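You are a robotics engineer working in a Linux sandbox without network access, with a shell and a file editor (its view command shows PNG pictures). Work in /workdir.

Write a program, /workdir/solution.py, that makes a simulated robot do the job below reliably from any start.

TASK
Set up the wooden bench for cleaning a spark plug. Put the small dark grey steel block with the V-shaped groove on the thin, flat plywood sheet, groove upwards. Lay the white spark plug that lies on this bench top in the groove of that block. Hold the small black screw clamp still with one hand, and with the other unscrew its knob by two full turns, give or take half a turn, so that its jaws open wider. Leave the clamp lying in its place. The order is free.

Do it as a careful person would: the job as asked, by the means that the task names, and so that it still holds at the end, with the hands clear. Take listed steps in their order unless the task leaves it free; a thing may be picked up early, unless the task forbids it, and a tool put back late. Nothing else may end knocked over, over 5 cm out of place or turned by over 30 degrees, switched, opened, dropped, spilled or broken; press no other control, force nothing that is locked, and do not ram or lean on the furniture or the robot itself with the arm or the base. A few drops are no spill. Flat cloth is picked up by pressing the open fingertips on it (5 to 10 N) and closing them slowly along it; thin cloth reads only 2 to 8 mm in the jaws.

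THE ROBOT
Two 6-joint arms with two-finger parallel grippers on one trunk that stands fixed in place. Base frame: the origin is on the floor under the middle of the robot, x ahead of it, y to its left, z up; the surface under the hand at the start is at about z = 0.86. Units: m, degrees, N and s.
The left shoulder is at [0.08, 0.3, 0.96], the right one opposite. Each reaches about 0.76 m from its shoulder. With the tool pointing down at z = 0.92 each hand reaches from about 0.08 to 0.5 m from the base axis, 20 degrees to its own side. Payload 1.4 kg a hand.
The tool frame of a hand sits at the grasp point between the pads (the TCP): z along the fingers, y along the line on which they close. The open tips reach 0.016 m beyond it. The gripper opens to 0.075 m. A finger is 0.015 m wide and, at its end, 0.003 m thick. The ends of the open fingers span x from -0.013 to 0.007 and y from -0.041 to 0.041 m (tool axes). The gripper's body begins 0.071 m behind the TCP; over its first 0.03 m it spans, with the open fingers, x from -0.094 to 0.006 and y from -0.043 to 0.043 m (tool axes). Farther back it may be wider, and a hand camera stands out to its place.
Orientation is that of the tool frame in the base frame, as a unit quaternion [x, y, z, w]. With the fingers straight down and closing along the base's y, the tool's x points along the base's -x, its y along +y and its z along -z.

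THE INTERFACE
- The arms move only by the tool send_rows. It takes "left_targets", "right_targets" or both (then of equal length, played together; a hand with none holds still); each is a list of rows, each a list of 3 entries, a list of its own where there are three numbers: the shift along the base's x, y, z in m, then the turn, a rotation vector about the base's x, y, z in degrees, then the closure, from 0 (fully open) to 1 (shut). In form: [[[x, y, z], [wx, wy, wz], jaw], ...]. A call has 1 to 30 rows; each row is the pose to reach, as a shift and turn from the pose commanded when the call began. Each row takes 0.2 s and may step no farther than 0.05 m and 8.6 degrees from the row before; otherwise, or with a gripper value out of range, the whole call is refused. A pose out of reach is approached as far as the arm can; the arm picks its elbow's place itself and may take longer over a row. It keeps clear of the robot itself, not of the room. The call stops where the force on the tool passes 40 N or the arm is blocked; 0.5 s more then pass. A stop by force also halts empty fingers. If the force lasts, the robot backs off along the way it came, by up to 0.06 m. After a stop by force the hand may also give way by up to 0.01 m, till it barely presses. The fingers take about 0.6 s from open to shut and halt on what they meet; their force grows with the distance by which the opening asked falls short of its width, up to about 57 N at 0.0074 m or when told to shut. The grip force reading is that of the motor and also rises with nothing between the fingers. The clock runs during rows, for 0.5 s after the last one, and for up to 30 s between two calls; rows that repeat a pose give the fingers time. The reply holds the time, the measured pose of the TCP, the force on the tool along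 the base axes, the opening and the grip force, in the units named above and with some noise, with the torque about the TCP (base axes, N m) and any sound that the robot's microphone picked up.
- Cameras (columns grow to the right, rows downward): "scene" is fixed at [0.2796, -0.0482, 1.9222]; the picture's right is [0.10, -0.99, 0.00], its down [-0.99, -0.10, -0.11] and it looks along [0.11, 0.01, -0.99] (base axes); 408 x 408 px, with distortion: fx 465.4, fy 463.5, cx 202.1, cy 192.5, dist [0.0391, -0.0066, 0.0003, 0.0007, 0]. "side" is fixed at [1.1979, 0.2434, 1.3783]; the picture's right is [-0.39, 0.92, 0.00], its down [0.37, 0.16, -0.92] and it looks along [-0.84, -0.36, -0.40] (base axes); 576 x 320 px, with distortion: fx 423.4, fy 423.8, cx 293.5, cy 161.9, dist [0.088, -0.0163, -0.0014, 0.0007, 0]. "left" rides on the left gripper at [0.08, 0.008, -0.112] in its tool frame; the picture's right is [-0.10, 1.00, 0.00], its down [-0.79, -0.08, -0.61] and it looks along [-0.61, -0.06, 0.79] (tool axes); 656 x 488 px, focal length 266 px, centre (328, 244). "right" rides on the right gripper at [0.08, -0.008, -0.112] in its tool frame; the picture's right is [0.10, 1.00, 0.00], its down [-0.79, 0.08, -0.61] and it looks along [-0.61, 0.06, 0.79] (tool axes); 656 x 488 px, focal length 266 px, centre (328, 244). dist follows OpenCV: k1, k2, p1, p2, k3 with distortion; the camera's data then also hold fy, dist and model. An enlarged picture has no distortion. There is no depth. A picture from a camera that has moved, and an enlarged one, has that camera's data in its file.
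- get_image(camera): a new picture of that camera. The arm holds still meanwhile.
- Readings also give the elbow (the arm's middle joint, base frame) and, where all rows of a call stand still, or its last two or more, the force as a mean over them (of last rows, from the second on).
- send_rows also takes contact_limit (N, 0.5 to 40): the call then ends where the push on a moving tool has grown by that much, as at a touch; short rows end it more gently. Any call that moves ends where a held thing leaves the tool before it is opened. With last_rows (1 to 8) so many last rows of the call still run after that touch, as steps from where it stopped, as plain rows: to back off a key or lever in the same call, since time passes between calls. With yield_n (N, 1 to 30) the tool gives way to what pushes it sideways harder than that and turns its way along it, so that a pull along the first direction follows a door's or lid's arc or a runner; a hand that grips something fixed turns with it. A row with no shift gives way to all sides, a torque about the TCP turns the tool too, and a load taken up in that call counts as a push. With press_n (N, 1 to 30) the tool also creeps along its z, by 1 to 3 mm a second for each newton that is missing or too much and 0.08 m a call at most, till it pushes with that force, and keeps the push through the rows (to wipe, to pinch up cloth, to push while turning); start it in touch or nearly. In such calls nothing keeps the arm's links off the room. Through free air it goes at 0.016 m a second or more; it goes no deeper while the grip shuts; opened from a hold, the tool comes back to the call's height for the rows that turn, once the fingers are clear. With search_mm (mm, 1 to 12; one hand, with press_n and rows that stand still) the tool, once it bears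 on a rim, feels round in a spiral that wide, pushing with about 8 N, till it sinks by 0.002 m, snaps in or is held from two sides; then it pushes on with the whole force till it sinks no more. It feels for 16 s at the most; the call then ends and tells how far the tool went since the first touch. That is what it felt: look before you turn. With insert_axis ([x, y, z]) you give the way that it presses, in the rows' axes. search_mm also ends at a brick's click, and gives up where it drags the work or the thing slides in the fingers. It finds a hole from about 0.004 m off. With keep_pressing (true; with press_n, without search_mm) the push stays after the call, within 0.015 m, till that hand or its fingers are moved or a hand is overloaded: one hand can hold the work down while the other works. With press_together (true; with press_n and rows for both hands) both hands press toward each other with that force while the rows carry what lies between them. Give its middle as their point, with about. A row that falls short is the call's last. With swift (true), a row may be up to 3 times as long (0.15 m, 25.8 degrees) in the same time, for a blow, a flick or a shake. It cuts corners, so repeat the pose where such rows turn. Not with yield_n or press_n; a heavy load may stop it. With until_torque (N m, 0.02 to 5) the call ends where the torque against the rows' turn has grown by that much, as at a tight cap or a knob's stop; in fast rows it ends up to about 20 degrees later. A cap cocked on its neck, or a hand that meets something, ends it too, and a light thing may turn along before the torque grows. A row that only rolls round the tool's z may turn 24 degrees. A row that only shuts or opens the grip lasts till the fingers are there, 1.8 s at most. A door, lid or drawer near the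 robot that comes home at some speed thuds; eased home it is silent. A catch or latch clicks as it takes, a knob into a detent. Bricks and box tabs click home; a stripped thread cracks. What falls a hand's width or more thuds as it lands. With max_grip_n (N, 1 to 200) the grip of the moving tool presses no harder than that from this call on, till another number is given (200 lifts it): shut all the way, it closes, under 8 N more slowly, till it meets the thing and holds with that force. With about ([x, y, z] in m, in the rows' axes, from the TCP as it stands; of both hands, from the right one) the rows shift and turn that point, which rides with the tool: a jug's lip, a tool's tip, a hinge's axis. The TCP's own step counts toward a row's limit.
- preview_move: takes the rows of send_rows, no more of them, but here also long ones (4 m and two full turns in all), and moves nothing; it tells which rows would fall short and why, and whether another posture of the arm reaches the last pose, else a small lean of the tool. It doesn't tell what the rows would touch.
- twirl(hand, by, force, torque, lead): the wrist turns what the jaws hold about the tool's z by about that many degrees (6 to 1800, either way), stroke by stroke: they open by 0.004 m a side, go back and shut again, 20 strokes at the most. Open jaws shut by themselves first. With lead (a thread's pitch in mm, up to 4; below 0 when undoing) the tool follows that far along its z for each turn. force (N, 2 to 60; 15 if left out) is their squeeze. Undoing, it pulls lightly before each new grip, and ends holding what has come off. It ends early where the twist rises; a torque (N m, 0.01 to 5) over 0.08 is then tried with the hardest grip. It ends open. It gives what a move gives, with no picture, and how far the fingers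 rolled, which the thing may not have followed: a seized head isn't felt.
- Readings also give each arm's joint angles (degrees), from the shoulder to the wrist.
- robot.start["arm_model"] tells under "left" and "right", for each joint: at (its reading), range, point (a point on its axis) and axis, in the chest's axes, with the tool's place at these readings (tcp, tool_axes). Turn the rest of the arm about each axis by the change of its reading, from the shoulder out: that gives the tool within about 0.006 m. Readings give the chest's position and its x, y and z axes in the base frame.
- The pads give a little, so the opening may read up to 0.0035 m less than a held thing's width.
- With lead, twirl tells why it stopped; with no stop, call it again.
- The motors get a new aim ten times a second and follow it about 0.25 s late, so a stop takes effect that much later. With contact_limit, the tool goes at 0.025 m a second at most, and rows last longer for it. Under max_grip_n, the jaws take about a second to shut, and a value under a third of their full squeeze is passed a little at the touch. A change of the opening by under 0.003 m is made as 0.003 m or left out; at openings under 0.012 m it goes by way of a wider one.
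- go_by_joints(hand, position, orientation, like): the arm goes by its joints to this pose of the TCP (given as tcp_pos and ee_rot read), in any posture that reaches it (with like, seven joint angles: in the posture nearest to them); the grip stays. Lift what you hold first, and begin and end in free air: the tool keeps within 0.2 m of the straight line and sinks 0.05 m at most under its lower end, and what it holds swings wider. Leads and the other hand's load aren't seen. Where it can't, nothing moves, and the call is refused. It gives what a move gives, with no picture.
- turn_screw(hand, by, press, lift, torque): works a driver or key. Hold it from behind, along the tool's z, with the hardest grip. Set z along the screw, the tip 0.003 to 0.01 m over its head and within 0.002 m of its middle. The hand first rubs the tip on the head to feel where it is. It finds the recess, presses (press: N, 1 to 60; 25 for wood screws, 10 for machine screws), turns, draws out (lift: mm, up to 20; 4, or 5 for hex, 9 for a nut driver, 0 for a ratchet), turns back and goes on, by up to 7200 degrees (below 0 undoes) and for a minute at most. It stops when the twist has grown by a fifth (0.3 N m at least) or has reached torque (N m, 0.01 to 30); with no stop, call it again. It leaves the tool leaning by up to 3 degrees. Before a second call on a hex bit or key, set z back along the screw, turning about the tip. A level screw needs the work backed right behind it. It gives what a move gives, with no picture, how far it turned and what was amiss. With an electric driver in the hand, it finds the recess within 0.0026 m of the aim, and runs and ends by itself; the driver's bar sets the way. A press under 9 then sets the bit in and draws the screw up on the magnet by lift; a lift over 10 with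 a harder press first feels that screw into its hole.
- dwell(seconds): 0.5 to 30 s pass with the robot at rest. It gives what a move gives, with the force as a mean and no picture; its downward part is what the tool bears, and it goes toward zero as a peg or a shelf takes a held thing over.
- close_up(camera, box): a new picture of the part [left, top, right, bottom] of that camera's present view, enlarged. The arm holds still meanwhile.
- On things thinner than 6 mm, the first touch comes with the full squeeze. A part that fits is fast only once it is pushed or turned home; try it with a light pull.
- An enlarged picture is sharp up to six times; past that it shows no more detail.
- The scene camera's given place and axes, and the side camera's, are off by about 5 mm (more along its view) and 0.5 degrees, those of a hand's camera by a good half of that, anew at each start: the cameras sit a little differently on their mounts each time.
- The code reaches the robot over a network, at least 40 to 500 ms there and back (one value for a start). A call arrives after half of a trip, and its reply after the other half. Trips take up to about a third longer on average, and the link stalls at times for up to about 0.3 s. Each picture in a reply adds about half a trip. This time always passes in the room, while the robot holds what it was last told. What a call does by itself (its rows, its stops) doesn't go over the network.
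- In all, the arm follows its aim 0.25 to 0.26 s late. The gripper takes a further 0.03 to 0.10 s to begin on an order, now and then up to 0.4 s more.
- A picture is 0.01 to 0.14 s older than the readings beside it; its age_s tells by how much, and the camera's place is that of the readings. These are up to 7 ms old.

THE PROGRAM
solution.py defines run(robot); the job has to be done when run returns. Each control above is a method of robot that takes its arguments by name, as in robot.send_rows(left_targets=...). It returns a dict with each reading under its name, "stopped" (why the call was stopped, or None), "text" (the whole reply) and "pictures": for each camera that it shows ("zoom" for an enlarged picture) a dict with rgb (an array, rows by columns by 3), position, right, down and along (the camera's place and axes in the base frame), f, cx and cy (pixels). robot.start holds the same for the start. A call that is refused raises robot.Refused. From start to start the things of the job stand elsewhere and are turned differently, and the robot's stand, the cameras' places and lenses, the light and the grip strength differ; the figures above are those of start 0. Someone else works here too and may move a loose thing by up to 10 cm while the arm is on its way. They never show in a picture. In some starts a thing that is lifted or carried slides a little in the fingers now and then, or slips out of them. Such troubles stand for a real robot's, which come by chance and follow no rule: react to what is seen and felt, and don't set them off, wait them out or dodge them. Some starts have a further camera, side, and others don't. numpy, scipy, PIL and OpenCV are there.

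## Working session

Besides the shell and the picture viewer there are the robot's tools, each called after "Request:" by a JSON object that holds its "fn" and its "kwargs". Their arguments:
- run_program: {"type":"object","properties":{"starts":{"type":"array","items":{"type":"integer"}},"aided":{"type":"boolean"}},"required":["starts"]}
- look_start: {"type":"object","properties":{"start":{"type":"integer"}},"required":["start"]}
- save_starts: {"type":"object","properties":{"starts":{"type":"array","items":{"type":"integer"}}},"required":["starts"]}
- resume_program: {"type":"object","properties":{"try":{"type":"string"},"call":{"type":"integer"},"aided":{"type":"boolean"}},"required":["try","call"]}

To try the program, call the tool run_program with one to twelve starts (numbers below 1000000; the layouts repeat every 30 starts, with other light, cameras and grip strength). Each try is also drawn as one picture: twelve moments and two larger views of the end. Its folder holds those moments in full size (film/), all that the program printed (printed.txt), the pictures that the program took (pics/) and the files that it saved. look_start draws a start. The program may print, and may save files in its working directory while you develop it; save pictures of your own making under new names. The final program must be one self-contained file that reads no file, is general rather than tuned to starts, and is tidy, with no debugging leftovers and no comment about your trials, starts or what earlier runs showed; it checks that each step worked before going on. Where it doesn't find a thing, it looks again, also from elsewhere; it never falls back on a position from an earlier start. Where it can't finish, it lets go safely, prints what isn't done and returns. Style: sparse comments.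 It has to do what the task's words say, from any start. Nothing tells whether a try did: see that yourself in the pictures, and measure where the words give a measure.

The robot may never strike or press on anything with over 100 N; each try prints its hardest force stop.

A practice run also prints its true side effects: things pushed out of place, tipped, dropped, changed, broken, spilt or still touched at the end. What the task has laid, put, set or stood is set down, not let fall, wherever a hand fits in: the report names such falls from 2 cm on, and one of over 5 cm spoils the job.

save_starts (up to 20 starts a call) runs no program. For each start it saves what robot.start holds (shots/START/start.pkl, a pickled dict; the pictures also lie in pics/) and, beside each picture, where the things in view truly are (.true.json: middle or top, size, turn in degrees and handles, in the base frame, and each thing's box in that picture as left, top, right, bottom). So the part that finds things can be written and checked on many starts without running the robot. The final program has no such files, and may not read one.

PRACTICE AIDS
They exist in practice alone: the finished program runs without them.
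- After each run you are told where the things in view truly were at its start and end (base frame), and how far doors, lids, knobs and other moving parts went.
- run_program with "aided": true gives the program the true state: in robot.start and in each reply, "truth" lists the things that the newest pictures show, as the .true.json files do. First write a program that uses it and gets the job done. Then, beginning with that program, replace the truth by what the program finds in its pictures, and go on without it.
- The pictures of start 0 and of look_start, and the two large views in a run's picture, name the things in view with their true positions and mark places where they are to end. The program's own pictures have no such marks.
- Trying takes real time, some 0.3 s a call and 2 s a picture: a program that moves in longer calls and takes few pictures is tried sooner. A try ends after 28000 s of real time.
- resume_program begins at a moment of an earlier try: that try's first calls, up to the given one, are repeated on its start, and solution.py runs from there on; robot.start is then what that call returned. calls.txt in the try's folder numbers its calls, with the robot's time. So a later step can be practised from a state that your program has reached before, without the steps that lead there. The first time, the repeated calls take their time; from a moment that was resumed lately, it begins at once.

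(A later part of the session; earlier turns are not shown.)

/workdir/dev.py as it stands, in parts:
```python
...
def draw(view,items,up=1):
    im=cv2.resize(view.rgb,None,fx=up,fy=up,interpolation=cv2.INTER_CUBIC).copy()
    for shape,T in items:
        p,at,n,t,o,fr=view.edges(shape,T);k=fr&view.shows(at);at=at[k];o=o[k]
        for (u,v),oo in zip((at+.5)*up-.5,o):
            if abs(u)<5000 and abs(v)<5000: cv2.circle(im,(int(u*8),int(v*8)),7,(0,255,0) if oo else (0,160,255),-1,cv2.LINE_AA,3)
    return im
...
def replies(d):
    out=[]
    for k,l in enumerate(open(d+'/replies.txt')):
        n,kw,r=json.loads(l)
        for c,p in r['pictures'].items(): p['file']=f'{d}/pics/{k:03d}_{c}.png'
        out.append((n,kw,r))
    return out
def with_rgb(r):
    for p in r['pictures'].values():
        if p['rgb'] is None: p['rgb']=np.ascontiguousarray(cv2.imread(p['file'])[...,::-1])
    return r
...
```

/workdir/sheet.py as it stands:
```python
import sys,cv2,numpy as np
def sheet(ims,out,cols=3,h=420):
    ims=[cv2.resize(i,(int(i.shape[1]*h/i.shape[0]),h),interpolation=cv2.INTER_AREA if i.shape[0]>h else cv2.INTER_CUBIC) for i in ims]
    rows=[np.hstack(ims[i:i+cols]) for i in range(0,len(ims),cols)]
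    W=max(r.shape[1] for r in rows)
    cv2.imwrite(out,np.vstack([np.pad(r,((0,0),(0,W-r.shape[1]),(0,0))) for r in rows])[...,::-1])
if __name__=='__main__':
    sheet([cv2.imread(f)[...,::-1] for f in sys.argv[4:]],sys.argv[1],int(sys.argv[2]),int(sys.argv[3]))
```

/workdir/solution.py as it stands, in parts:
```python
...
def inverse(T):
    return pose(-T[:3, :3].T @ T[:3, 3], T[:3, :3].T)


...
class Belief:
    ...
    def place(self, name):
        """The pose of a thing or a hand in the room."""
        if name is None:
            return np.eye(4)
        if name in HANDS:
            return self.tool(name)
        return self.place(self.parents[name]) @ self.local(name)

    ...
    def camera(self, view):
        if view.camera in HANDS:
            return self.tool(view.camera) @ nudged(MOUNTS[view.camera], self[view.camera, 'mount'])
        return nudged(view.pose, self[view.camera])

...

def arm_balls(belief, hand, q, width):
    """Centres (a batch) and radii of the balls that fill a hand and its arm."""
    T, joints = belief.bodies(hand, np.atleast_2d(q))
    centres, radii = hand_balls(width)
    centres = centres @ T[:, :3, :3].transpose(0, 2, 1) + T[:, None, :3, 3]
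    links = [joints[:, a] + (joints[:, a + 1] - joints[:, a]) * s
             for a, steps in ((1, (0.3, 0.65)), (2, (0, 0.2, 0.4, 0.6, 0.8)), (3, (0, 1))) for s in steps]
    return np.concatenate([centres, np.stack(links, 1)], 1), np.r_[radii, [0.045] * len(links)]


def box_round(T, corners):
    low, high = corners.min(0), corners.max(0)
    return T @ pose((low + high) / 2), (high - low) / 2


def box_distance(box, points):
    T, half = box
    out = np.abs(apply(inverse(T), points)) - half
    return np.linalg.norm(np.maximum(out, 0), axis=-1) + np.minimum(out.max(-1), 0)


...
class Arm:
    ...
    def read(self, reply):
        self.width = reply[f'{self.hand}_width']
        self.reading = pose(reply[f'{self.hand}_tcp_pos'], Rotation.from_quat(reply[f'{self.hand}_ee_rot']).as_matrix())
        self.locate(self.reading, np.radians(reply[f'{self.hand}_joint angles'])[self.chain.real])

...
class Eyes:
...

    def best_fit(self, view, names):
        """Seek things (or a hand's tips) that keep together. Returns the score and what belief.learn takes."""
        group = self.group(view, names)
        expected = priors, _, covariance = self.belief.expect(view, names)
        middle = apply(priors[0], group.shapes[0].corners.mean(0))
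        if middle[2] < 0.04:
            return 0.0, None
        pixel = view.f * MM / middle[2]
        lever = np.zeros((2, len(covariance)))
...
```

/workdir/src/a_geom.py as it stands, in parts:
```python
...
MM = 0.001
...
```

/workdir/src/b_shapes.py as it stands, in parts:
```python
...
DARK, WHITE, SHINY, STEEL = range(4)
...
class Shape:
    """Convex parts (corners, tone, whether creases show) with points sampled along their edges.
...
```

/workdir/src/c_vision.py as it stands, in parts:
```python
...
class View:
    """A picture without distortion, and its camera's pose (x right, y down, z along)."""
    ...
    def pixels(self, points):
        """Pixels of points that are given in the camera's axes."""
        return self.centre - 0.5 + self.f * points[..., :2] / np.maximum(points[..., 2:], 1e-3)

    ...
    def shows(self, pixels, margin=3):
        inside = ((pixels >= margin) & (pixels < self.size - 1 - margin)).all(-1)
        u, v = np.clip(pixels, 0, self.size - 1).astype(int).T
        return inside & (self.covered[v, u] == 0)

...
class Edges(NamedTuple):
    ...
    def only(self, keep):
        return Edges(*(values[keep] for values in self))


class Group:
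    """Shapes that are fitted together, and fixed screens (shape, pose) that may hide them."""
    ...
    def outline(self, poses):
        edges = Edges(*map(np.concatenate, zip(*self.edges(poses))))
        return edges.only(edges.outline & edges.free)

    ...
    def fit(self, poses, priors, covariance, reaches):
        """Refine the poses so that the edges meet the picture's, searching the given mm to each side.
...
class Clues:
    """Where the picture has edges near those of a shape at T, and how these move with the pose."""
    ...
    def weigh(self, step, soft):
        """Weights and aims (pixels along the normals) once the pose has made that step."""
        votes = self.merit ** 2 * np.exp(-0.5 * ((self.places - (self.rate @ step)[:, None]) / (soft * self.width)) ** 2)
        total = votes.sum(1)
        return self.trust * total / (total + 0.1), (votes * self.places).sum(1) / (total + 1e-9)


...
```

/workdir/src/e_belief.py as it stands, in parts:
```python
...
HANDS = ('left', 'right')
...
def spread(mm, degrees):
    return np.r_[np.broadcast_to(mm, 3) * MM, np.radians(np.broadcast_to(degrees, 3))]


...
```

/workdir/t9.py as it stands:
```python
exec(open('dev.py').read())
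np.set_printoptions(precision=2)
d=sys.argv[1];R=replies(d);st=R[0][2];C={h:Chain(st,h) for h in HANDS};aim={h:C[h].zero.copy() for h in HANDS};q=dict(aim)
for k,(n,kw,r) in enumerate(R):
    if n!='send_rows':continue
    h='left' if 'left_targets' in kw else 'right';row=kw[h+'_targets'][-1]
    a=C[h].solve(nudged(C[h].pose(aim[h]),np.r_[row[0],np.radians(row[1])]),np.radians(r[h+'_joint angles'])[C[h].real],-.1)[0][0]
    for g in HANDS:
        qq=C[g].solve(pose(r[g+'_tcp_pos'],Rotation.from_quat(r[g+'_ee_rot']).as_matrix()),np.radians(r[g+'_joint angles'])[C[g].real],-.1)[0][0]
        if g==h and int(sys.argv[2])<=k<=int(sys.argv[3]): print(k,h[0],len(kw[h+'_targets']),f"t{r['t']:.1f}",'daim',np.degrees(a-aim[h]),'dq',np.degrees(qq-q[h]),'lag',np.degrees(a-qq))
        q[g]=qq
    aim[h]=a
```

```bash
cd /workdir; cut -c1-200 runs/015_start13/log.txt | grep -v "  cand" | sed -n 3,52p
```

```text
[6 t10] fit#3 scene:clamp score 0.74 [0.74] [1.] step [-0.   0.5  6.3] [-0.2 -0.1 -0.3] at (599.5,48.4,937.9 h0.3 t0.2) 0.3s
[6 t10] find clamp scene True (602.6,48.8,944.0 h0.3 t0.0) 1.4s
[8 t10] fit#4 scene:stand score 0.85 [0.85] [0.75] step [ 1.   2.1 -0.6] [ 0.  -0.1 -0.2] at (603.7,62.4,859.9 h0.2 t0.1) 0.1s
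[8 t10] find stand scene True (603.9,61.9,860.0 h0.2 t0.0) 0.3s
[11 t10] fit#5 scene:sheet score 0.80 [0.8] [1.] step [ 0.4 -0.8  4. ] [-0.3 -0.4  0.2] at (540.6,-246.5,856.5 h83.9 t0.6) 0.2s
[11 t10] find sheet scene True (542.7,-251.1,859.9 h84.0 t0.2) 0.8s
[15 t10] fit#6 scene:block score 0.56 [0.56] [1.] step [-0.6  0.1 -0.1] [ 0.1 -1.2 -2.2] at (465.7,7.6,860.0 h17.4 t0.4) 0.1s
[15 t10] find block scene True (465.8,5.4,860.0 h17.4 t0.2) 1.9s
[19 t10] fit#7 scene:plug score 0.54 [0.54] [1.] step [-1.6  0.9 -0.3] [ 0.1 -1.3 -3.7] at (453.3,90.8,869.0 h-176.1 t0.0) 0.2s
[19 t10] find plug scene True (453.5,90.6,869.0 h-176.1 t0.0) 2.5s
[20 t10] fit#8 scene:sheet score 0.80 [0.8] [1.] step [ 0.1 -0.1  0.3] [-0.3  0.   0.1] at (542.9,-253.8,859.7 h83.9 t0.5) 0.2s
[21 t10] fit#9 scene:block score 0.57 [0.57] [1.] step [-0.1 -0.   0.2] [ 0.1 -0.3  0.1] at (466.6,5.2,859.8 h17.4 t0.5) 0.1s
[22 t10] fit#10 scene:plug score 0.54 [0.54] [1.] step [ 0.1  0.1 -0. ] [ 0.  -0.1 -0.2] at (453.7,90.0,869.0 h-176.0 t0.0) 0.2s
[22 t10] PLAN block right cost 2.5 w0.022 pick (461.2,3.0,882.0 h-162.9 t149.9) drop (517.6,-273.8,888.3 h-156.1 t150.4) goal (522.2,-271.7,866.1 h23.9 t0.4) final True
[24 t30] fit#11 right:block score 0.52 [0.52] [1.] step [13.9  7.5  2.2] [0.4 1.7 0.5] at (460.5,18.6,865.2 h18.7 t1.5) 0.2s
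[26 t33] fit#12 right:block score 0.55 [0.56] [1.] step [ 0.7 -0.8 -0.7] [-0.6 -0.7  0.4] at (465.2,6.8,859.4 h16.7 t0.9) 0.1s
[28 t35] fit#13 right:block score 0.02 [0.02] [1.] step [-0.1 -0.  -0. ] [-0.  0.  0.] at (465.4,6.0,859.9 h17.3 t0.5) 0.1s
[28 t35] FAILED the block is not where it was
[31 t44] fit#14 scene:sheet score 0.81 [0.81] [1.] step [-0.  -0.   0.1] [-0.2  0.1  0. ] at (542.4,-253.0,859.9 h83.8 t0.7) 0.2s
[32 t44] fit#15 scene:block score 0.03 [0.03] [1.] step [ 0.3  3.3 -1.2] [ 0.  -0.7 -1.9] at (462.3,5.1,859.9 h19.4 t0.5) 0.1s
[33 t44] fit#16 side:block score 0.57 [0.64] [1.] step [-41.   17.1 -32.5] [-0.1 -5.  -2.4] at (444.7,-44.7,860.2 h22.9 t0.4) 0.1s
[34 t44] fit#17 scene:plug score 0.54 [0.54] [1.] step [-0.  0. -0.] [ 0.  0. -0.] at (452.5,80.1,869.0 h-176.2 t0.0) 0.2s
[34 t44] PLAN block right cost 1.8 w0.022 pick (460.6,-19.7,883.1 h-158.2 t164.9) drop (513.2,-321.4,889.7 h-156.4 t165.6) goal (515.5,-320.5,866.5 h23.6 t0.6) final True
[36 t54] fit#18 right:block score 0.02 [0.02] [1.] step [4.  0.9 1.5] [0. 0. 0.] at (461.9,-14.3,860.1 h21.9 t0.6) 0.1s
[36 t54] FAILED the block is not where it was
[39 t63] fit#19 scene:sheet score 0.81 [0.81] [1.] step [-0. -0.  0.] [-0.1  0.1 -0. ] at (541.0,-264.5,859.9 h83.6 t0.8) 0.2s
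[40 t63] fit#20 scene:block score 0.02 [0.02] [1.] step [-0.6  1.8 -0.7] [-0.   0.   0.1] at (461.1,-18.2,860.0 h21.8 t0.6) 0.1s
[41 t63] fit#21 side:block score 0.64 [0.64] [1.] step [-0.8 -0.1 -2. ] [ 0.1 -0.3 -0.3] at (463.2,-20.3,861.0 h22.3 t0.7) 0.1s
[42 t63] fit#22 scene:plug score 0.54 [0.54] [1.] step [ 0.  0. -0.] [0.  0.  0.1] at (452.7,79.7,869.0 h-176.2 t0.1) 0.2s
[42 t63] PLAN block right cost 2.3 w0.022 pick (460.4,-21.1,883.2 h-157.9 t164.8) drop (513.4,-321.7,889.8 h-156.4 t165.8) goal (515.6,-320.8,866.6 h23.6 t0.8) final True
[44 t73] fit#23 right:block score 0.02 [0.02] [1.] step [3.6 1.9 3.6] [-0.  -0.1  0.1] at (463.7,-14.5,860.2 h22.2 t0.7) 0.1s
[44 t73] FAILED the block is not where it was
[47 t82] fit#24 scene:block score 0.03 [0.03] [1.] step [ 3.9  1.8 -0.6] [ 0.  -0.1 -0.3] at (461.9,-24.1,860.0 h22.6 t0.7) 0.1s
[48 t82] fit#25 side:block score 0.64 [0.64] [1.] step [ 0.  -0.  -0.9] [ 0.1 -0.  -0. ] at (463.2,-20.5,860.5 h22.4 t0.8) 0.1s
[49 t82] fit#26 scene:plug score 0.54 [0.54] [1.] step [-0.  0. -0.] [ 0.  0. -0.] at (452.8,79.6,869.0 h-176.2 t0.1) 0.2s
[49 t82] PLAN plug right cost 1.1 w0.018 pick (447.6,79.2,879.9 h-176.2 t149.9) drop (463.9,-20.5,899.5 h-158.1 t149.8) goal (468.7,-18.4,888.6 h-157.6 t0.8) final True
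[52 t90] fit#27 right:plug score 0.60 [0.61] [1.] step [ 1.3  2.5 -0. ] [-0.7 -0.2  0.2] at (452.4,81.2,871.3 h-176.4 t0.7) 0.2s
[54 t94] fit#28 right:plug score 0.55 [0.55] [1.] step [ 0.8  1.2 -0. ] [-0.7 -0.3  0.2] at (452.3,80.3,870.7 h-176.6 t0.9) 0.2s
[56 t97] fit#29 right:plug score 0.46 [0.49] [1.] step [-2.5  1.5  0.1] [0.1 0.  0.4] at (452.7,77.4,871.1 h-176.4 t0.5) 0.1s
[59 t102] settle right 2 calls, before [-0.41  0.9  -2.57] left [ 0.77 -0.3  -0.27] [ 0.02 -0.17  0.06] sag [ 0.01  0.07 -0.09  0.03 -0.05  0.1 ]
[60 t103] jaws right 0 (30,) -> 19.8 grip 26.7 F [5.0, 6.3, 1.6] tool (447.0,79.9,882.6 h-176.5 t149.3)
[63 t109] fit#30 right:plug score 0.60 [0.6] [0.81] step [ 0.  -1.  -0.8] [-1.  -0.1 -0. ] at (466.6,-20.6,905.7 h-158.3 t0.8) 0.2s
[64 t109] fit#31 right:block score 0.07 [0.07] [0.83] step [-2.3 -0.5 -0.9] [-0.  0. -0.] at (463.0,-23.2,859.7 h22.4 t0.7) 0.1s
[64 t109] FAILED the block is not where it was
[65 t113] SET DOWN plug (452.3,79.0,870.0 h-176.4 t0.6) in hand [ 2.27 -0.07  1.39] [-0.01 -0.93  0.05] width 0.0198
[68 t117] settle right 2 calls, before [1.   0.07 2.84] left [ 0.5   0.37 -0.85] [-0.04  0.01  0.09] sag [ 0.03 -0.41  0.15 -0.45  0.14 -0.07]
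[70 t121] jaws right 36 () -> 35.7 grip 0.0 F [0.7, -0.2, 0.1] tool (449.1,78.6,882.8 h-176.4 t150.2)
[74 t131] fit#32 scene:block score 0.03 [0.03] [1.] step [-2.   1.2 -0.5] [-0.   0.5  1.4] at (461.2,-19.0,859.7 h20.9 t0.7) 0.1s
[75 t131] fit#33 side:block score 0.64 [0.64] [1.] step [-0.  -0.  -0.3] [ 0.1  0.1 -0. ] at (463.0,-20.9,859.9 h22.3 t0.8) 0.1s
[76 t131] fit#34 scene:plug score 0.54 [0.54] [1.] step [ 1.  -2.   0.7] [ 0.1 -0.3 -0.8] at (454.6,78.4,870.0 h-175.6 t0.1) 0.2s
```

```bash
cd /workdir && cut -c1-200 runs/015_start2/log.txt | grep -v "  cand" | sed -n '14,$p'
```

```text
[21 t11] fit#9 scene:block score 0.43 [0.43] [1.] step [0.  0.  0.4] [ 0.1  0.1 -0.1] at (517.0,51.0,859.6 h52.4 t0.2) 0.1s
[22 t11] fit#10 scene:plug score 0.53 [0.53] [1.] step [-0.  -0.   0.1] [-0.  0. -0.] at (605.5,277.6,868.9 h-156.4 t0.1) 0.1s
[22 t11] PLAN block right cost 4.5 w0.022 pick (512.9,46.9,882.0 h-127.6 t149.9) drop (540.9,-88.0,888.2 h165.2 t150.2) goal (545.9,-89.3,866.1 h-14.8 t0.2) final True
[24 t36] fit#11 right:block score 0.46 [0.46] [1.] step [-4.  -0.8  7. ] [ 2.2 -2.4  3.6] at (523.6,52.2,856.8 h48.7 t3.0) 0.2s
[24 t36] FAILED the block is out of reach
[27 t45] fit#12 scene:sheet score 0.79 [0.79] [1.] step [0.  0.  0.1] [ 0.  -0.1  0. ] at (563.1,-148.1,859.9 h85.0 t0.3) 0.2s
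[28 t45] fit#13 scene:block score 0.42 [0.42] [1.] step [0.1 0.  0.3] [ 0.1  0.2 -0.1] at (520.1,52.2,859.6 h52.2 t0.3) 0.1s
[29 t45] fit#14 scene:plug score 0.52 [0.52] [1.] step [-0.  0.  0.] [-0.   0.1  0. ] at (609.6,278.7,869.0 h-156.6 t0.1) 0.2s
[29 t45] PLAN block right cost 4.7 w0.022 pick (515.0,46.5,880.3 h-127.8 t134.8) drop (542.7,-84.1,886.6 h145.0 t135.3) goal (548.7,-88.3,866.2 h-35.0 t0.3) final True
[31 t56] fit#15 right:block score 0.46 [0.46] [1.] step [ 0.5  0.5 -2.3] [ 0.4 -0.2  0.1] at (517.8,51.4,861.2 h51.9 t0.2) 0.1s
[33 t59] fit#16 right:block score 0.43 [0.45] [1.] step [-2.7  2.  -1.1] [-0.7  0.1 -0.3] at (521.3,50.4,862.2 h52.3 t1.0) 0.1s
[35 t62] fit#17 right:block score 0.37 [0.37] [1.] step [ 0.6  0.4 -0.8] [0.1 0.1 0.1] at (517.9,51.2,860.5 h52.2 t0.1) 0.0s
[37 t66] settle right 1 calls, before [1.48 1.67 0.34] left [-0.31  0.04  0.78] [-0.05  0.13  0.03] sag [ 0.05  0.16 -0.08 -0.25  0.    0.04]
[38 t68] jaws right 0 (30,) -> 21.7 grip 27.2 F [-2.8, -2.7, 1.4] tool (515.7,47.9,881.7 h-127.7 t134.7)
[41 t77] fit#18 right:block score 0.51 [0.51] [0.51] step [ 0.2 -4.5  2.2] [-1.6  0.2 -0.4] at (550.6,-84.9,881.0 h-34.2 t0.4) 0.1s
[42 t77] fit#19 scene:sheet score 0.80 [0.8] [0.8] step [-0.   0.1 -0. ] [-0. -0.  0.] at (561.5,-149.3,860.0 h85.0 t0.3) 0.0s
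[44 t80] fit#20 right:block score 0.53 [0.53] [0.52] step [-0.  -0.   0.2] [-0.1 -0.  -0.1] at (547.2,-89.9,882.8 h-34.6 t0.6) 0.0s
[45 t80] fit#21 scene:sheet score 0.80 [0.8] [0.79] step [ 0.  0. -0.] [-0. -0.  0.] at (561.5,-149.3,860.0 h85.0 t0.4) 0.0s
[45 t80] SET DOWN block (547.6,-89.3,866.2 h-35.0 t0.4) in hand [5.22 0.03 3.12] [-0.   -1.34 -0.4 ] width 0.0217
[49 t87] settle right 3 calls, before [-0.46 -0.72  1.37] left [-1.6  -0.88 -4.14] [-0.23  0.36 -0.09] sag [-0.11 -0.66 -0.94 -0.08  0.67  0.02]
[51 t91] jaws right 40 () -> 39.7 grip 0.0 F [-4.3, -2.5, -1.6] tool (544.8,-85.8,893.5 h144.7 t136.5)
[54 t99] fit#22 scene:sheet score 0.79 [0.79] [1.] step [-0.  -0.1  0. ] [ 0.  -0.1  0. ] at (561.6,-149.2,860.0 h85.0 t0.5) 0.2s
[55 t99] fit#23 scene:block score 0.55 [0.55] [1.] step [-3.  -0.8  0.2] [0.1 0.  0.1] at (545.1,-87.5,866.3 h-35.1 t0.1) 0.1s
[56 t99] fit#24 scene:block score 0.59 [0.59] [1.] step [-0.  -0.  -0.1] [ 0.  -0.1  0.1] at (546.1,-88.3,866.3 h-35.1 t0.1) 0.1s
[57 t99] fit#25 scene:plug score 0.54 [0.54] [1.] step [ 0.  -0.1  0.1] [-0.  0. -0.] at (609.7,276.7,868.9 h-156.6 t0.1) 0.2s
[57 t99] PLAN plug left cost 2.2 w0.018 pick (602.9,273.8,878.9 h-156.5 t134.9) drop (545.0,-87.6,904.7 h144.7 t135.1) goal (551.1,-91.8,894.8 h144.9 t0.1) final True
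[59 t107] fit#26 left:plug score 0.60 [0.6] [1.] step [-0.7  8.6  2.7] [-0.6 -0.7 -1.3] at (615.3,275.0,875.9 h-156.8 t1.7) 0.3s
[61 t110] fit#27 left:plug score 0.59 [0.59] [1.] step [-0.9  1.  -1.4] [-0.8  1.2  0.4] at (609.5,275.7,870.1 h-155.6 t1.0) 0.2s
[63 t113] fit#28 left:plug score 0.58 [0.58] [1.] step [ 0.4 -1.  -0.2] [-0.2  0.1 -0.3] at (608.9,276.8,868.1 h-156.3 t0.5) 0.1s
[67 t120] settle left 3 calls, before [1.36 0.19 2.52] left [ 0.17 -0.97  1.45] [ 0.23 -0.15 -0.03] sag [-0.1  -0.01 -0.08 -0.18 -0.11  0.09]
[68 t122] jaws left 0 (30,) -> 20.0 grip 30.0 F [-1.9, 0.0, -0.7] tool (601.5,274.8,877.3 h-156.0 t135.5)
[72 t132] fit#29 left:plug score 0.46 [0.46] [0.69] step [-0.5 -1.5 -1.3] [ 3.3 -0.6 -0.2] at (550.0,-89.4,918.3 h144.9 t3.1) 0.2s
[73 t132] fit#30 left:block score 0.51 [0.51] [0.98] step [2.6 0.8 2.9] [-0.6 -0.4  0.1] at (549.8,-88.2,866.9 h-35.5 t0.5) 0.1s
[75 t135] fit#31 left:plug score 0.52 [0.52] [0.69] step [-0.2  0.1 -0.7] [ 0.2 -0.3 -0.1] at (549.2,-91.8,909.8 h144.1 t0.9) 0.0s
[76 t135] fit#32 left:block score 0.46 [0.49] [0.87] step [1.2 1.2 0.7] [-0.2 -0.2 -0.2] at (547.4,-88.4,867.4 h-35.3 t0.4) 0.0s
[78 t138] fit#33 left:plug score 0.53 [0.53] [0.68] step [-0.  -0.  -0.3] [ 0.  -0.1 -0. ] at (550.9,-91.9,913.4 h144.3 t0.5) 0.0s
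[79 t138] fit#34 left:block score 0.38 [0.47] [0.97] step [ 2.1 -0.1  0.1] [ 0.2 -0.   0. ] at (547.5,-87.3,866.2 h-35.2 t0.1) 0.0s
[79 t138] SET DOWN plug (551.0,-92.4,894.7 h144.9 t0.1) in hand [ 1.33 -0.32 -2.03] [0.6  3.28 0.42] width 0.02
[82 t144] settle left 2 calls, before [ 0.22  1.71 -7.95] left [ 0.3  -0.46  0.53] [-0.08 -0.31  0.22] sag [-0.08 -0.03 -0.36 -0.02 -0.11 -0.02]
[84 t147] jaws left 36 () -> 36.0 grip 0.0 F [1.3, -1.3, 1.9] tool (547.7,-90.6,905.8 h144.9 t131.0)
[88 t158] fit#35 scene:block score 0.49 [0.49] [0.83] step [ 0. -0.  0.] [-0.  -0.1 -0.2] at (546.1,-88.9,866.2 h-34.8 t0.1) 0.1s
[89 t158] fit#36 scene:plug score 0.64 [0.64] [1.] step [ 8.2  2.9 -1.2] [ 0.  -0.  -0.3] at (557.6,-98.1,894.7 h145.2 t0.1) 0.2s
[89 t158] cpu 16.730402472
```

```bash
cd /workdir/runs/015_start2 && python ../../sheet.py ../../v/a.png 4 360 fit016.jpg fit017.jpg fit018.jpg fit028.jpg fit030.jpg fit033.jpg fit034.jpg fit036.jpg
```

```text
(no output)
```

View /workdir/v/a.png

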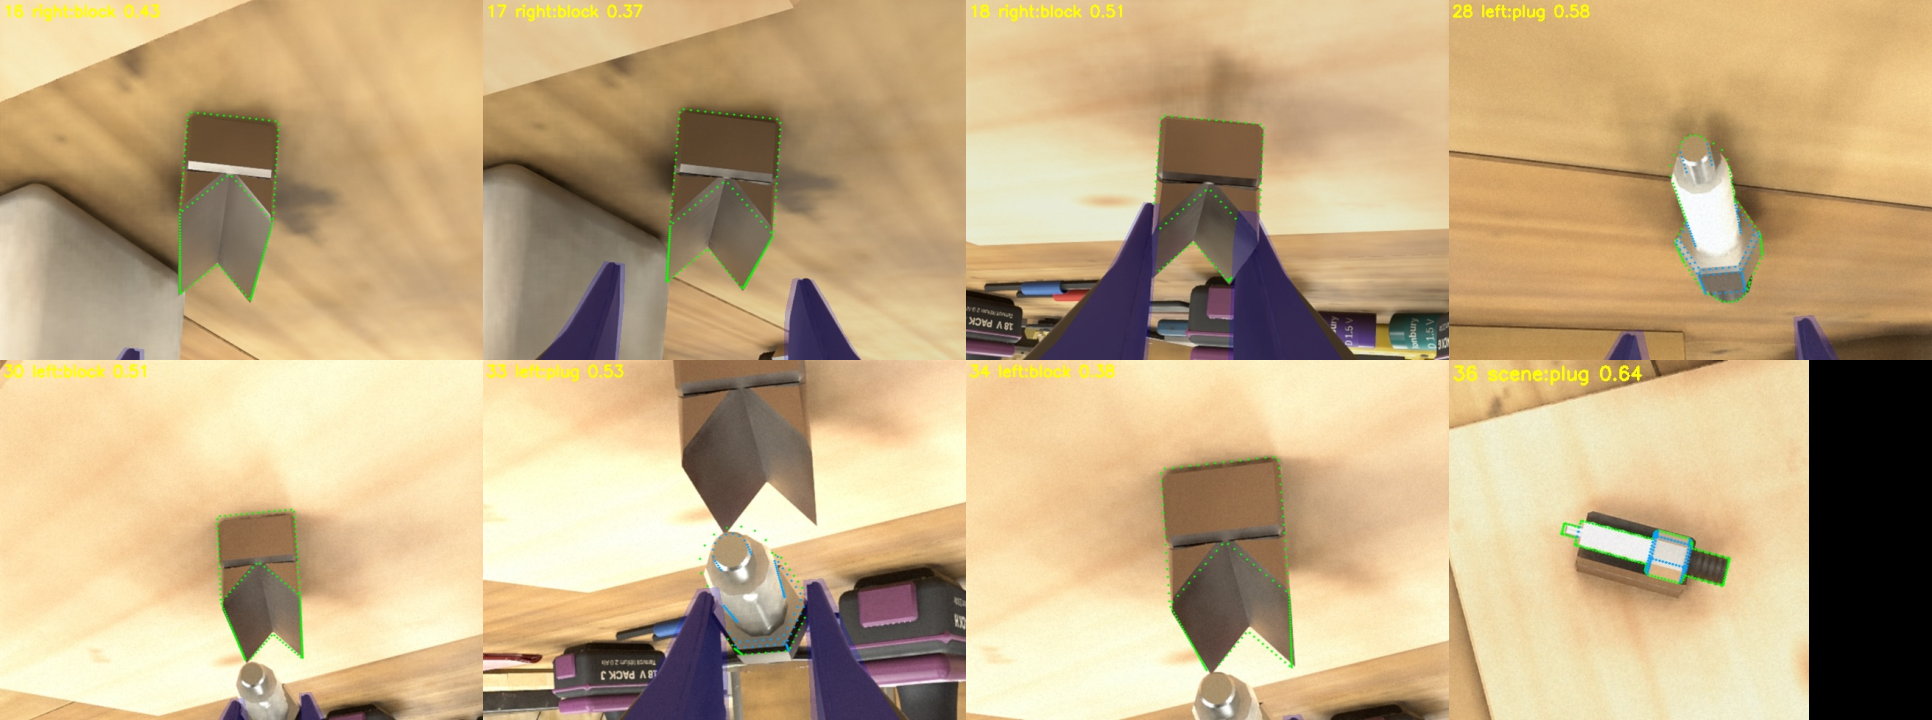

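```bash
cd /workdir && python - <<'E'
s=open('dev.py').read()
s=s.replace('''    for k,l in enumerate(open(d+'/replies.txt')):
        n,kw,r=json.loads(l)
        for c,p in r['pictures'].items(): p['file']=f'{d}/pics/{k:03d}_{c}.png'
''','''    files=iter(f for f in sorted(glob.glob(d+'/pics/*.png'),key=lambda f:int(f.split('/')[-1].split('_')[0])) if '/000_' not in f)
    for k,l in enumerate(open(d+'/replies.txt')):
        n,kw,r=json.loads(l)
        for c,p in r['pictures'].items():
            p['file']=f'{d}/pics/000_{c}.png' if k==0 else next(files)
            while k and n=='send_rows' and not p['file'].endswith(c+'.png'): p['file']=next(files)
''')
s+='''
class Replay:
    Refused=RuntimeError
    def __init__(s,d): s.R=replies(d);s.start=with_rgb(s.R[0][2]);s.k=0
    def __getattr__(s,name):
        def call(**kw):
            s.k+=1
            if s.k>=len(s.R): raise SystemExit
            n,_,r=s.R[s.k];assert (n=='send_rows')==(name=='send_rows'),(s.k,n,name)
            r=with_rgb(r)
            if name=='close_up' and 'zoom' not in r['pictures']: r['pictures']['zoom']=r['pictures'][kw['camera']]
            if name=='get_image' and 'zoom' in r['pictures']: r['pictures'][kw['camera']]=r['pictures']['zoom']
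            return r
        return call
def replay(d,hook=None):
    """run that try's own program again on its replies; hook(namespace) may wrap things"""
    import os;os.environ['DEVLOG']='/tmp/replay.log';os.environ['DEVOUT']='/tmp';ns={'__name__':'m'}
    exec(compile(open(d+'/solution.py').read(),'sol','exec'),ns)
    if hook: hook(ns)
    try: ns['run'](Replay(d))
    except SystemExit: pass
    return ns
'''
open('dev.py','w').write(s)
E
cat > t13.py <<'E'
# dump fitted views of a run, and print the least clearance of the measured/commanded moves
exec(open('dev.py').read())
d=sys.argv[1];dump=[]
def hook(ns):
    @ns['wrap'](ns['Eyes'],'best_fit')
    def _(old,self,view,names):
        s,f=old(self,view,names)
        if f: dump.append(dict(n=ns['STATE']['pics'],names=names,camera=view.camera,rgb=view.rgb,f=view.f,centre=view.centre,pose=view.pose,covered=view.covered,poses=f[1],priors=f[0][0],cov=f[0][2],score=s,others={k:inverse(self.belief.camera(view))@self.belief.place(k) for k in ns['SHAPES'] if k in self.belief and k not in names}))
        return s,f
    @ns['wrap'](ns['Arm'],'send')
    def _(old,self,aims,**k):
        B=self.belief;out=[]
        for n in ('clamp','stand'):
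            if n in B:
                c,r=ns['arm_balls'](B,self.hand,aims,self.asked);g=ns['box_distance'](ns['box_round'](B.place(n),np.vstack([ns['SHAPES'][n].corners,ns['SCREW'].corners]) if n=='clamp' else ns['SHAPES'][n].corners),c)-r
                if g.min()<.015: out.append(f"{n} {g.min()*1000:.0f} ball{g.min(0).argmin()} row{g.min(1).argmin()}/{len(aims)}")
        if out and len(sys.argv)>2: print(ns['STATE']['n'],self.hand,out)
        return old(self,aims,**k)
replay(d,hook);pickle.dump(dump,open(d+'/views.pkl','wb'));print(len(dump),'views')
E
python t13.py runs/015_start13 v 2>&1 | tail -22; python t13.py runs/015_start2 | tail -1
```

```text
the block is not where it was
the block is not where it was
the block is not where it was
the block is not where it was
82 left ['clamp -4 ball30 row4/6', 'stand 12 ball30 row4/6']
83 left ['clamp -4 ball30 row0/3', 'stand 9 ball30 row1/3']
84 left ['clamp -3 ball30 row0/3', 'stand 7 ball30 row1/3']
85 left ['clamp -4 ball30 row1/3', 'stand 5 ball30 row1/3']
86 left ['clamp 1 ball30 row0/2', 'stand 7 ball30 row0/2']
87 left ['clamp 1 ball30 row0/5']
92 left ['clamp 9 ball30 row2/4']
93 left ['clamp 8 ball30 row1/3']
94 left ['clamp 11 ball30 row0/3']
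95 left ['clamp 15 ball30 row0/3']
96 left ['clamp 0 ball30 row4/6']
97 left ['clamp -1 ball30 row0/2']
the block is not where it was
98 left ['clamp 14 ball30 row0/7']
the block is not where it was
47 views
36 views
```

```bash
cd /workdir && cat > t14.py <<'E'
exec(open('dev.py').read())
def mk(d):
    v=View(dict(rgb=d['rgb'],f=d['f'],cx=d['centre'][0],cy=d['centre'][1],position=d['pose'][:3,3],right=d['pose'][:3,0],down=d['pose'][:3,1],along=d['pose'][:3,2]),d['camera']);v.covered=d['covered'];return v
def views(name,runs,hand=True,least=.36):
    return [(d,mk(d)) for r in runs for d in pickle.load(open(f'runs/{r}/views.pkl','rb')) if d['names'][0]==name and (d['camera'] in HANDS)==hand and d['score']>least]
if __name__=='__main__':
    V=views('block',['015_start13','015_start2']);print([d['n'] for d,v in V])
    def blk(apex,top,w,wt,L,flat=0):
        return Shape([(np.array([[x,s*y,z] for x in (-L,L) for y,z in ((0,0),(w,0),(wt,top),(wt-flat,top),(0,apex))]),STEEL,True) for s in (-1,1)],1.5,.3)
    def ev(*p):
        S=blk(*p);res=[];dep=[]
        for d,v in V:
            g=Group(v,[S]);cov=np.diag(spread(8,1.5)**2);poses,_=g.fit(d['poses'],d['poses'],cov,(1.3,.9,.6,.6,.4))
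            e=g.outline(poses);e=e.only(v.shows(e.pixels));c=Clues(v,S,poses[0],e,.6);w,a=c.weigh(np.zeros(6),1.0);px=v.f*MM/poses[0][2,3]
            res.append(np.sqrt((w*a*a).sum()/w.sum())/px);dep.append((poses[0][2,3]-d['poses'][0][2,3])/MM)
        print(p,f'{np.mean(res):.3f}',np.round(dep,1))
    for p in [(15,26,11,11,25),(14,26,11,11,25),(14,25,11,11,25),(14,25.5,11,11,25),(13.5,26,11,11,25),(14,26.5,11,11,25),(14,26,11,11,24.5),(14,26,10.7,10.7,25),(14,26,10.7,11,25),(14,26,11.3,11.3,25)]: ev(*p)
    d,v=[x for x in V if x[0]['n']==34][0];S=blk(14,26,11,11,25);g=Group(v,[S]);poses,_=g.fit(d['poses'],d['poses'],np.diag(spread(8,1.5)**2),(1.3,.9,.6,.6,.4))
    ims=[draw(v,[(S,poses[0])],2)[200:900,450:1000]]
    d,v=V[0];g=Group(v,[S]);poses,_=g.fit(d['poses'],d['poses'],np.diag(spread(8,1.5)**2),(1.3,.9,.6,.6,.4));c=(v.pixels(poses[0][:3,3])*2).astype(int)
    ims.append(cv2.resize(draw(v,[(S,poses[0])],2)[max(0,c[1]-200):c[1]+290,c[0]-190:c[0]+195],(550,700)))
    cv2.imwrite('v/a.png',np.hstack(ims)[...,::-1])
E
python t14.py; grep -o '"name": "vee block"[^}]*' shots/2/pics/*scene.true.json
```

```text
[11, 12, 11, 15, 16, 17, 18, 20, 30, 32, 34]
(15, 26, 11, 11, 25) 0.239 [-0.4 -3.1 -0.6 -2.  -1.9 -0.6  0.6  0.2  0.7 -0.4 -0.9]
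(14, 26, 11, 11, 25) 0.257 [-0.4 -2.  -1.1 -1.8 -1.7 -1.1  0.7  0.3  0.4  0.3  0.4]
(14, 25, 11, 11, 25) 0.277 [-2.9 -2.6 -2.5 -3.3 -2.7 -2.1  1.   0.6 -1.2 -1.  -0.6]
(14, 25.5, 11, 11, 25) 0.257 [-1.5 -2.1 -1.7 -2.6 -2.1 -1.4  1.2  0.9 -0.3 -0.3  0.1]
(13.5, 26, 11, 11, 25) 0.249 [-0.5 -1.3 -1.5 -2.  -1.4 -0.6  1.2  0.8  0.  -0.1  0.1]
(14, 26.5, 11, 11, 25) 0.243 [ 0.8 -1.7 -0.5 -1.4 -1.3 -0.4  0.4  0.2  0.8  0.6 -0.2]
(14, 26, 11, 11, 24.5) 0.260 [-1.  -1.6 -2.  -2.7 -2.  -1.6  0.2 -0.2 -0.3 -0.4 -0.2]
(14, 26, 10.7, 10.7, 25) 0.233 [-3.6 -7.2 -3.8 -6.9 -5.2 -3.9  3.9  3.4 -3.  -2.5 -3.1]
(14, 26, 10.7, 11, 25) 0.247 [-1.2 -2.5 -2.1 -2.  -2.6 -1.9 -1.4 -1.8 -0.5 -0.4 -0.6]
(14, 26, 11.3, 11.3, 25) 0.248 [2.2 2.2 1.5 0.8 1.8 1.9 4.5 4.2 2.3 1.9 2.1]
"name": "vee block", "centre": [0.526, 0.05, 0.873], "size": [0.022, 0.05, 0.026], "yaw": -38.0, "tilt": 0, "foot_top_z": [0.86, 0.886], "box": [192, 205, 209, 233]
```

View /workdir/v/a.png

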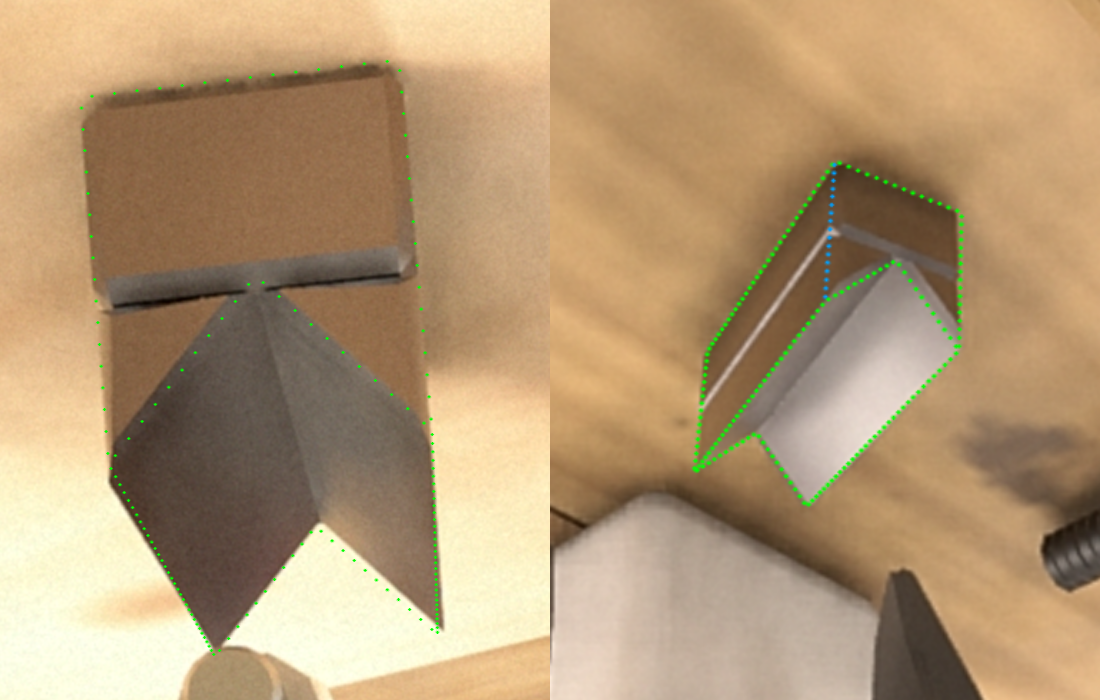

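```bash
cd /workdir && python t9.py runs/015_start2 38 50 | cut -c1-190;  python t9.py runs/015_start2 69 84 | cut -c1-190; python - <<'E'
exec(open('/workdir/dev.py').read())
R=replies('/workdir/runs/015_start2')
for k in (47,80): r=R[k][2];print(r['left_joint angles'],r['right_joint angles'])
E
```

```text
38 r 2 t67.9 daim [ 0. -0.  0. -0.  0.  0.] dq [ 0.15  0.39 -1.03  0.4   0.15  0.12] lag [ 0.08  0.5   0.15 -0.09  0.03  0.12]
39 r 6 t69.9 daim [ 0.12 -1.88 -3.08  3.61  0.16  0.11] dq [ 0.01 -0.16 -1.54  4.05 -0.05 -0.04] lag [ 0.2  -1.22 -1.4  -0.54  0.24  0.26]
40 r 29 t76.8 daim [ -2.61   7.79 -18.77  33.34  53.03  72.03] dq [ -2.23   6.96 -20.43  33.87  51.88  72.12] lag [-0.18 -0.4   0.26 -1.07  1.39  0.17]
43 r 4 t79.6 daim [-0.38 -1.12 -1.45  2.39 -1.13  0.32] dq [-0.37 -0.23 -0.26  1.59 -0.35  0.29] lag [-0.19 -1.29 -0.93 -0.27  0.61  0.21]
46 r 4 t82.3 daim [-0.04  0.31  2.76 -2.74 -0.09  0.03] dq [ 0.05 -0.16  2.69 -2.93  0.13  0.04] lag [-0.29 -0.81 -0.87 -0.08  0.39  0.2 ]
47 r 3 t83.8 daim [-0.1   0.74 -1.05  1.12 -0.23 -0.01] dq [-0.23  0.09 -0.14  0.67 -0.29 -0.04] lag [-0.16 -0.15 -1.77  0.37  0.45  0.24]
48 r 3 t85.2 daim [ 0.27  0.08 -0.62  0.24  0.24  0.04] dq [ 0.16  0.07 -1.61  1.02  0.05  0.16] lag [-0.05 -0.14 -0.78 -0.41  0.64  0.11]
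49 r 3 t86.6 daim [-0.06  0.02  1.04 -0.77  0.04 -0.3 ] dq [-0.05  0.02  0.16 -0.46 -0.03 -0.26] lag [-0.06 -0.13  0.1  -0.73  0.7   0.07]
50 r 7 t88.8 daim [ 0.09  0.13  2.27 -2.18  0.21  0.26] dq [-0.01 -0.03  2.46 -2.23 -0.04  0.03] lag [ 0.03  0.03 -0.09 -0.68  0.95  0.31]
69 l 5 t123.8 daim [-0.02 -1.5  -2.76  3.65 -0.04  0.02] dq [-0.01 -0.7  -1.81  3.18  0.04  0.06] lag [-0.2  -1.14 -0.81  0.39 -0.28 -0.15]
70 l 30 t130.9 daim [ 32.35  17.88 -35.4   13.79 -18.03 -20.46] dq [ 31.89  16.13 -35.75  14.27 -18.01 -20.27] lag [ 0.27  0.6  -0.46 -0.09 -0.3  -0.33]
71 l 1 t131.9 daim [-0. -0.  0. -0. -0. -0.] dq [-0.03 -0.01  0.01 -0.03 -0.16 -0.08] lag [ 0.3   0.61 -0.47 -0.07 -0.13 -0.25]
74 l 7 t135.4 daim [-0.24 -4.43  8.96 -9.49 -0.03 -0.86] dq [-0.01 -2.23  7.45 -7.98 -0.19 -1.05] lag [ 0.06 -1.59  1.04 -1.57  0.02 -0.07]
77 l 3 t138.0 daim [-0.35 -0.65  0.73 -1.15 -0.19 -0.04] dq [-0.19 -1.06  1.88 -2.42  0.02  0.05] lag [-0.1  -1.18 -0.11 -0.29 -0.19 -0.16]
80 l 4 t140.7 daim [-0.2   1.92  0.91 -1.28 -0.2  -0.18] dq [-0.01 -0.06  0.92 -1.38  0.01 -0.11] lag [-0.28  0.81 -0.12 -0.2  -0.4  -0.23]
81 l 3 t142.2 daim [-0.19  0.83 -0.69  0.74 -0.25 -0.09] dq [-0.25  0.97 -0.28  0.79 -0.6  -0.1 ] lag [-0.23  0.67 -0.53 -0.25 -0.05 -0.22]
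82 l 3 t143.6 daim [ 0.15 -1.19  0.07 -0.4   0.45  0.05] dq [-0.03 -0.02 -0.25  0.03  0.03 -0.09] lag [-0.04 -0.5  -0.21 -0.68  0.37 -0.07]
83 l 6 t145.6 daim [ 0.21  1.06  2.12 -2.09  0.07  0.34] dq [ 0.16  0.11  1.54 -2.51  0.28  0.01] lag [ 0.01  0.45  0.38 -0.25  0.15  0.25]
84 l 2 t147.1 daim [ 0. -0.  0. -0.  0. -0.] dq [-0.01 -0.    0.06 -0.07  0.04  0.09] lag [ 0.01  0.46  0.32 -0.18  0.11  0.16]
[-54.9, 9.4, 0.0, 75.0, 80.2, 90.4, 0.2] [31.0, 51.1, 0.0, 53.8, 56.8, 128.4, 63.1]
[38.9, 49.5, 0.0, 58.5, 20.9, 92.7, 2.7] [-55.0, 9.5, 0.0, 74.5, 80.3, 90.6, 0.2]
```

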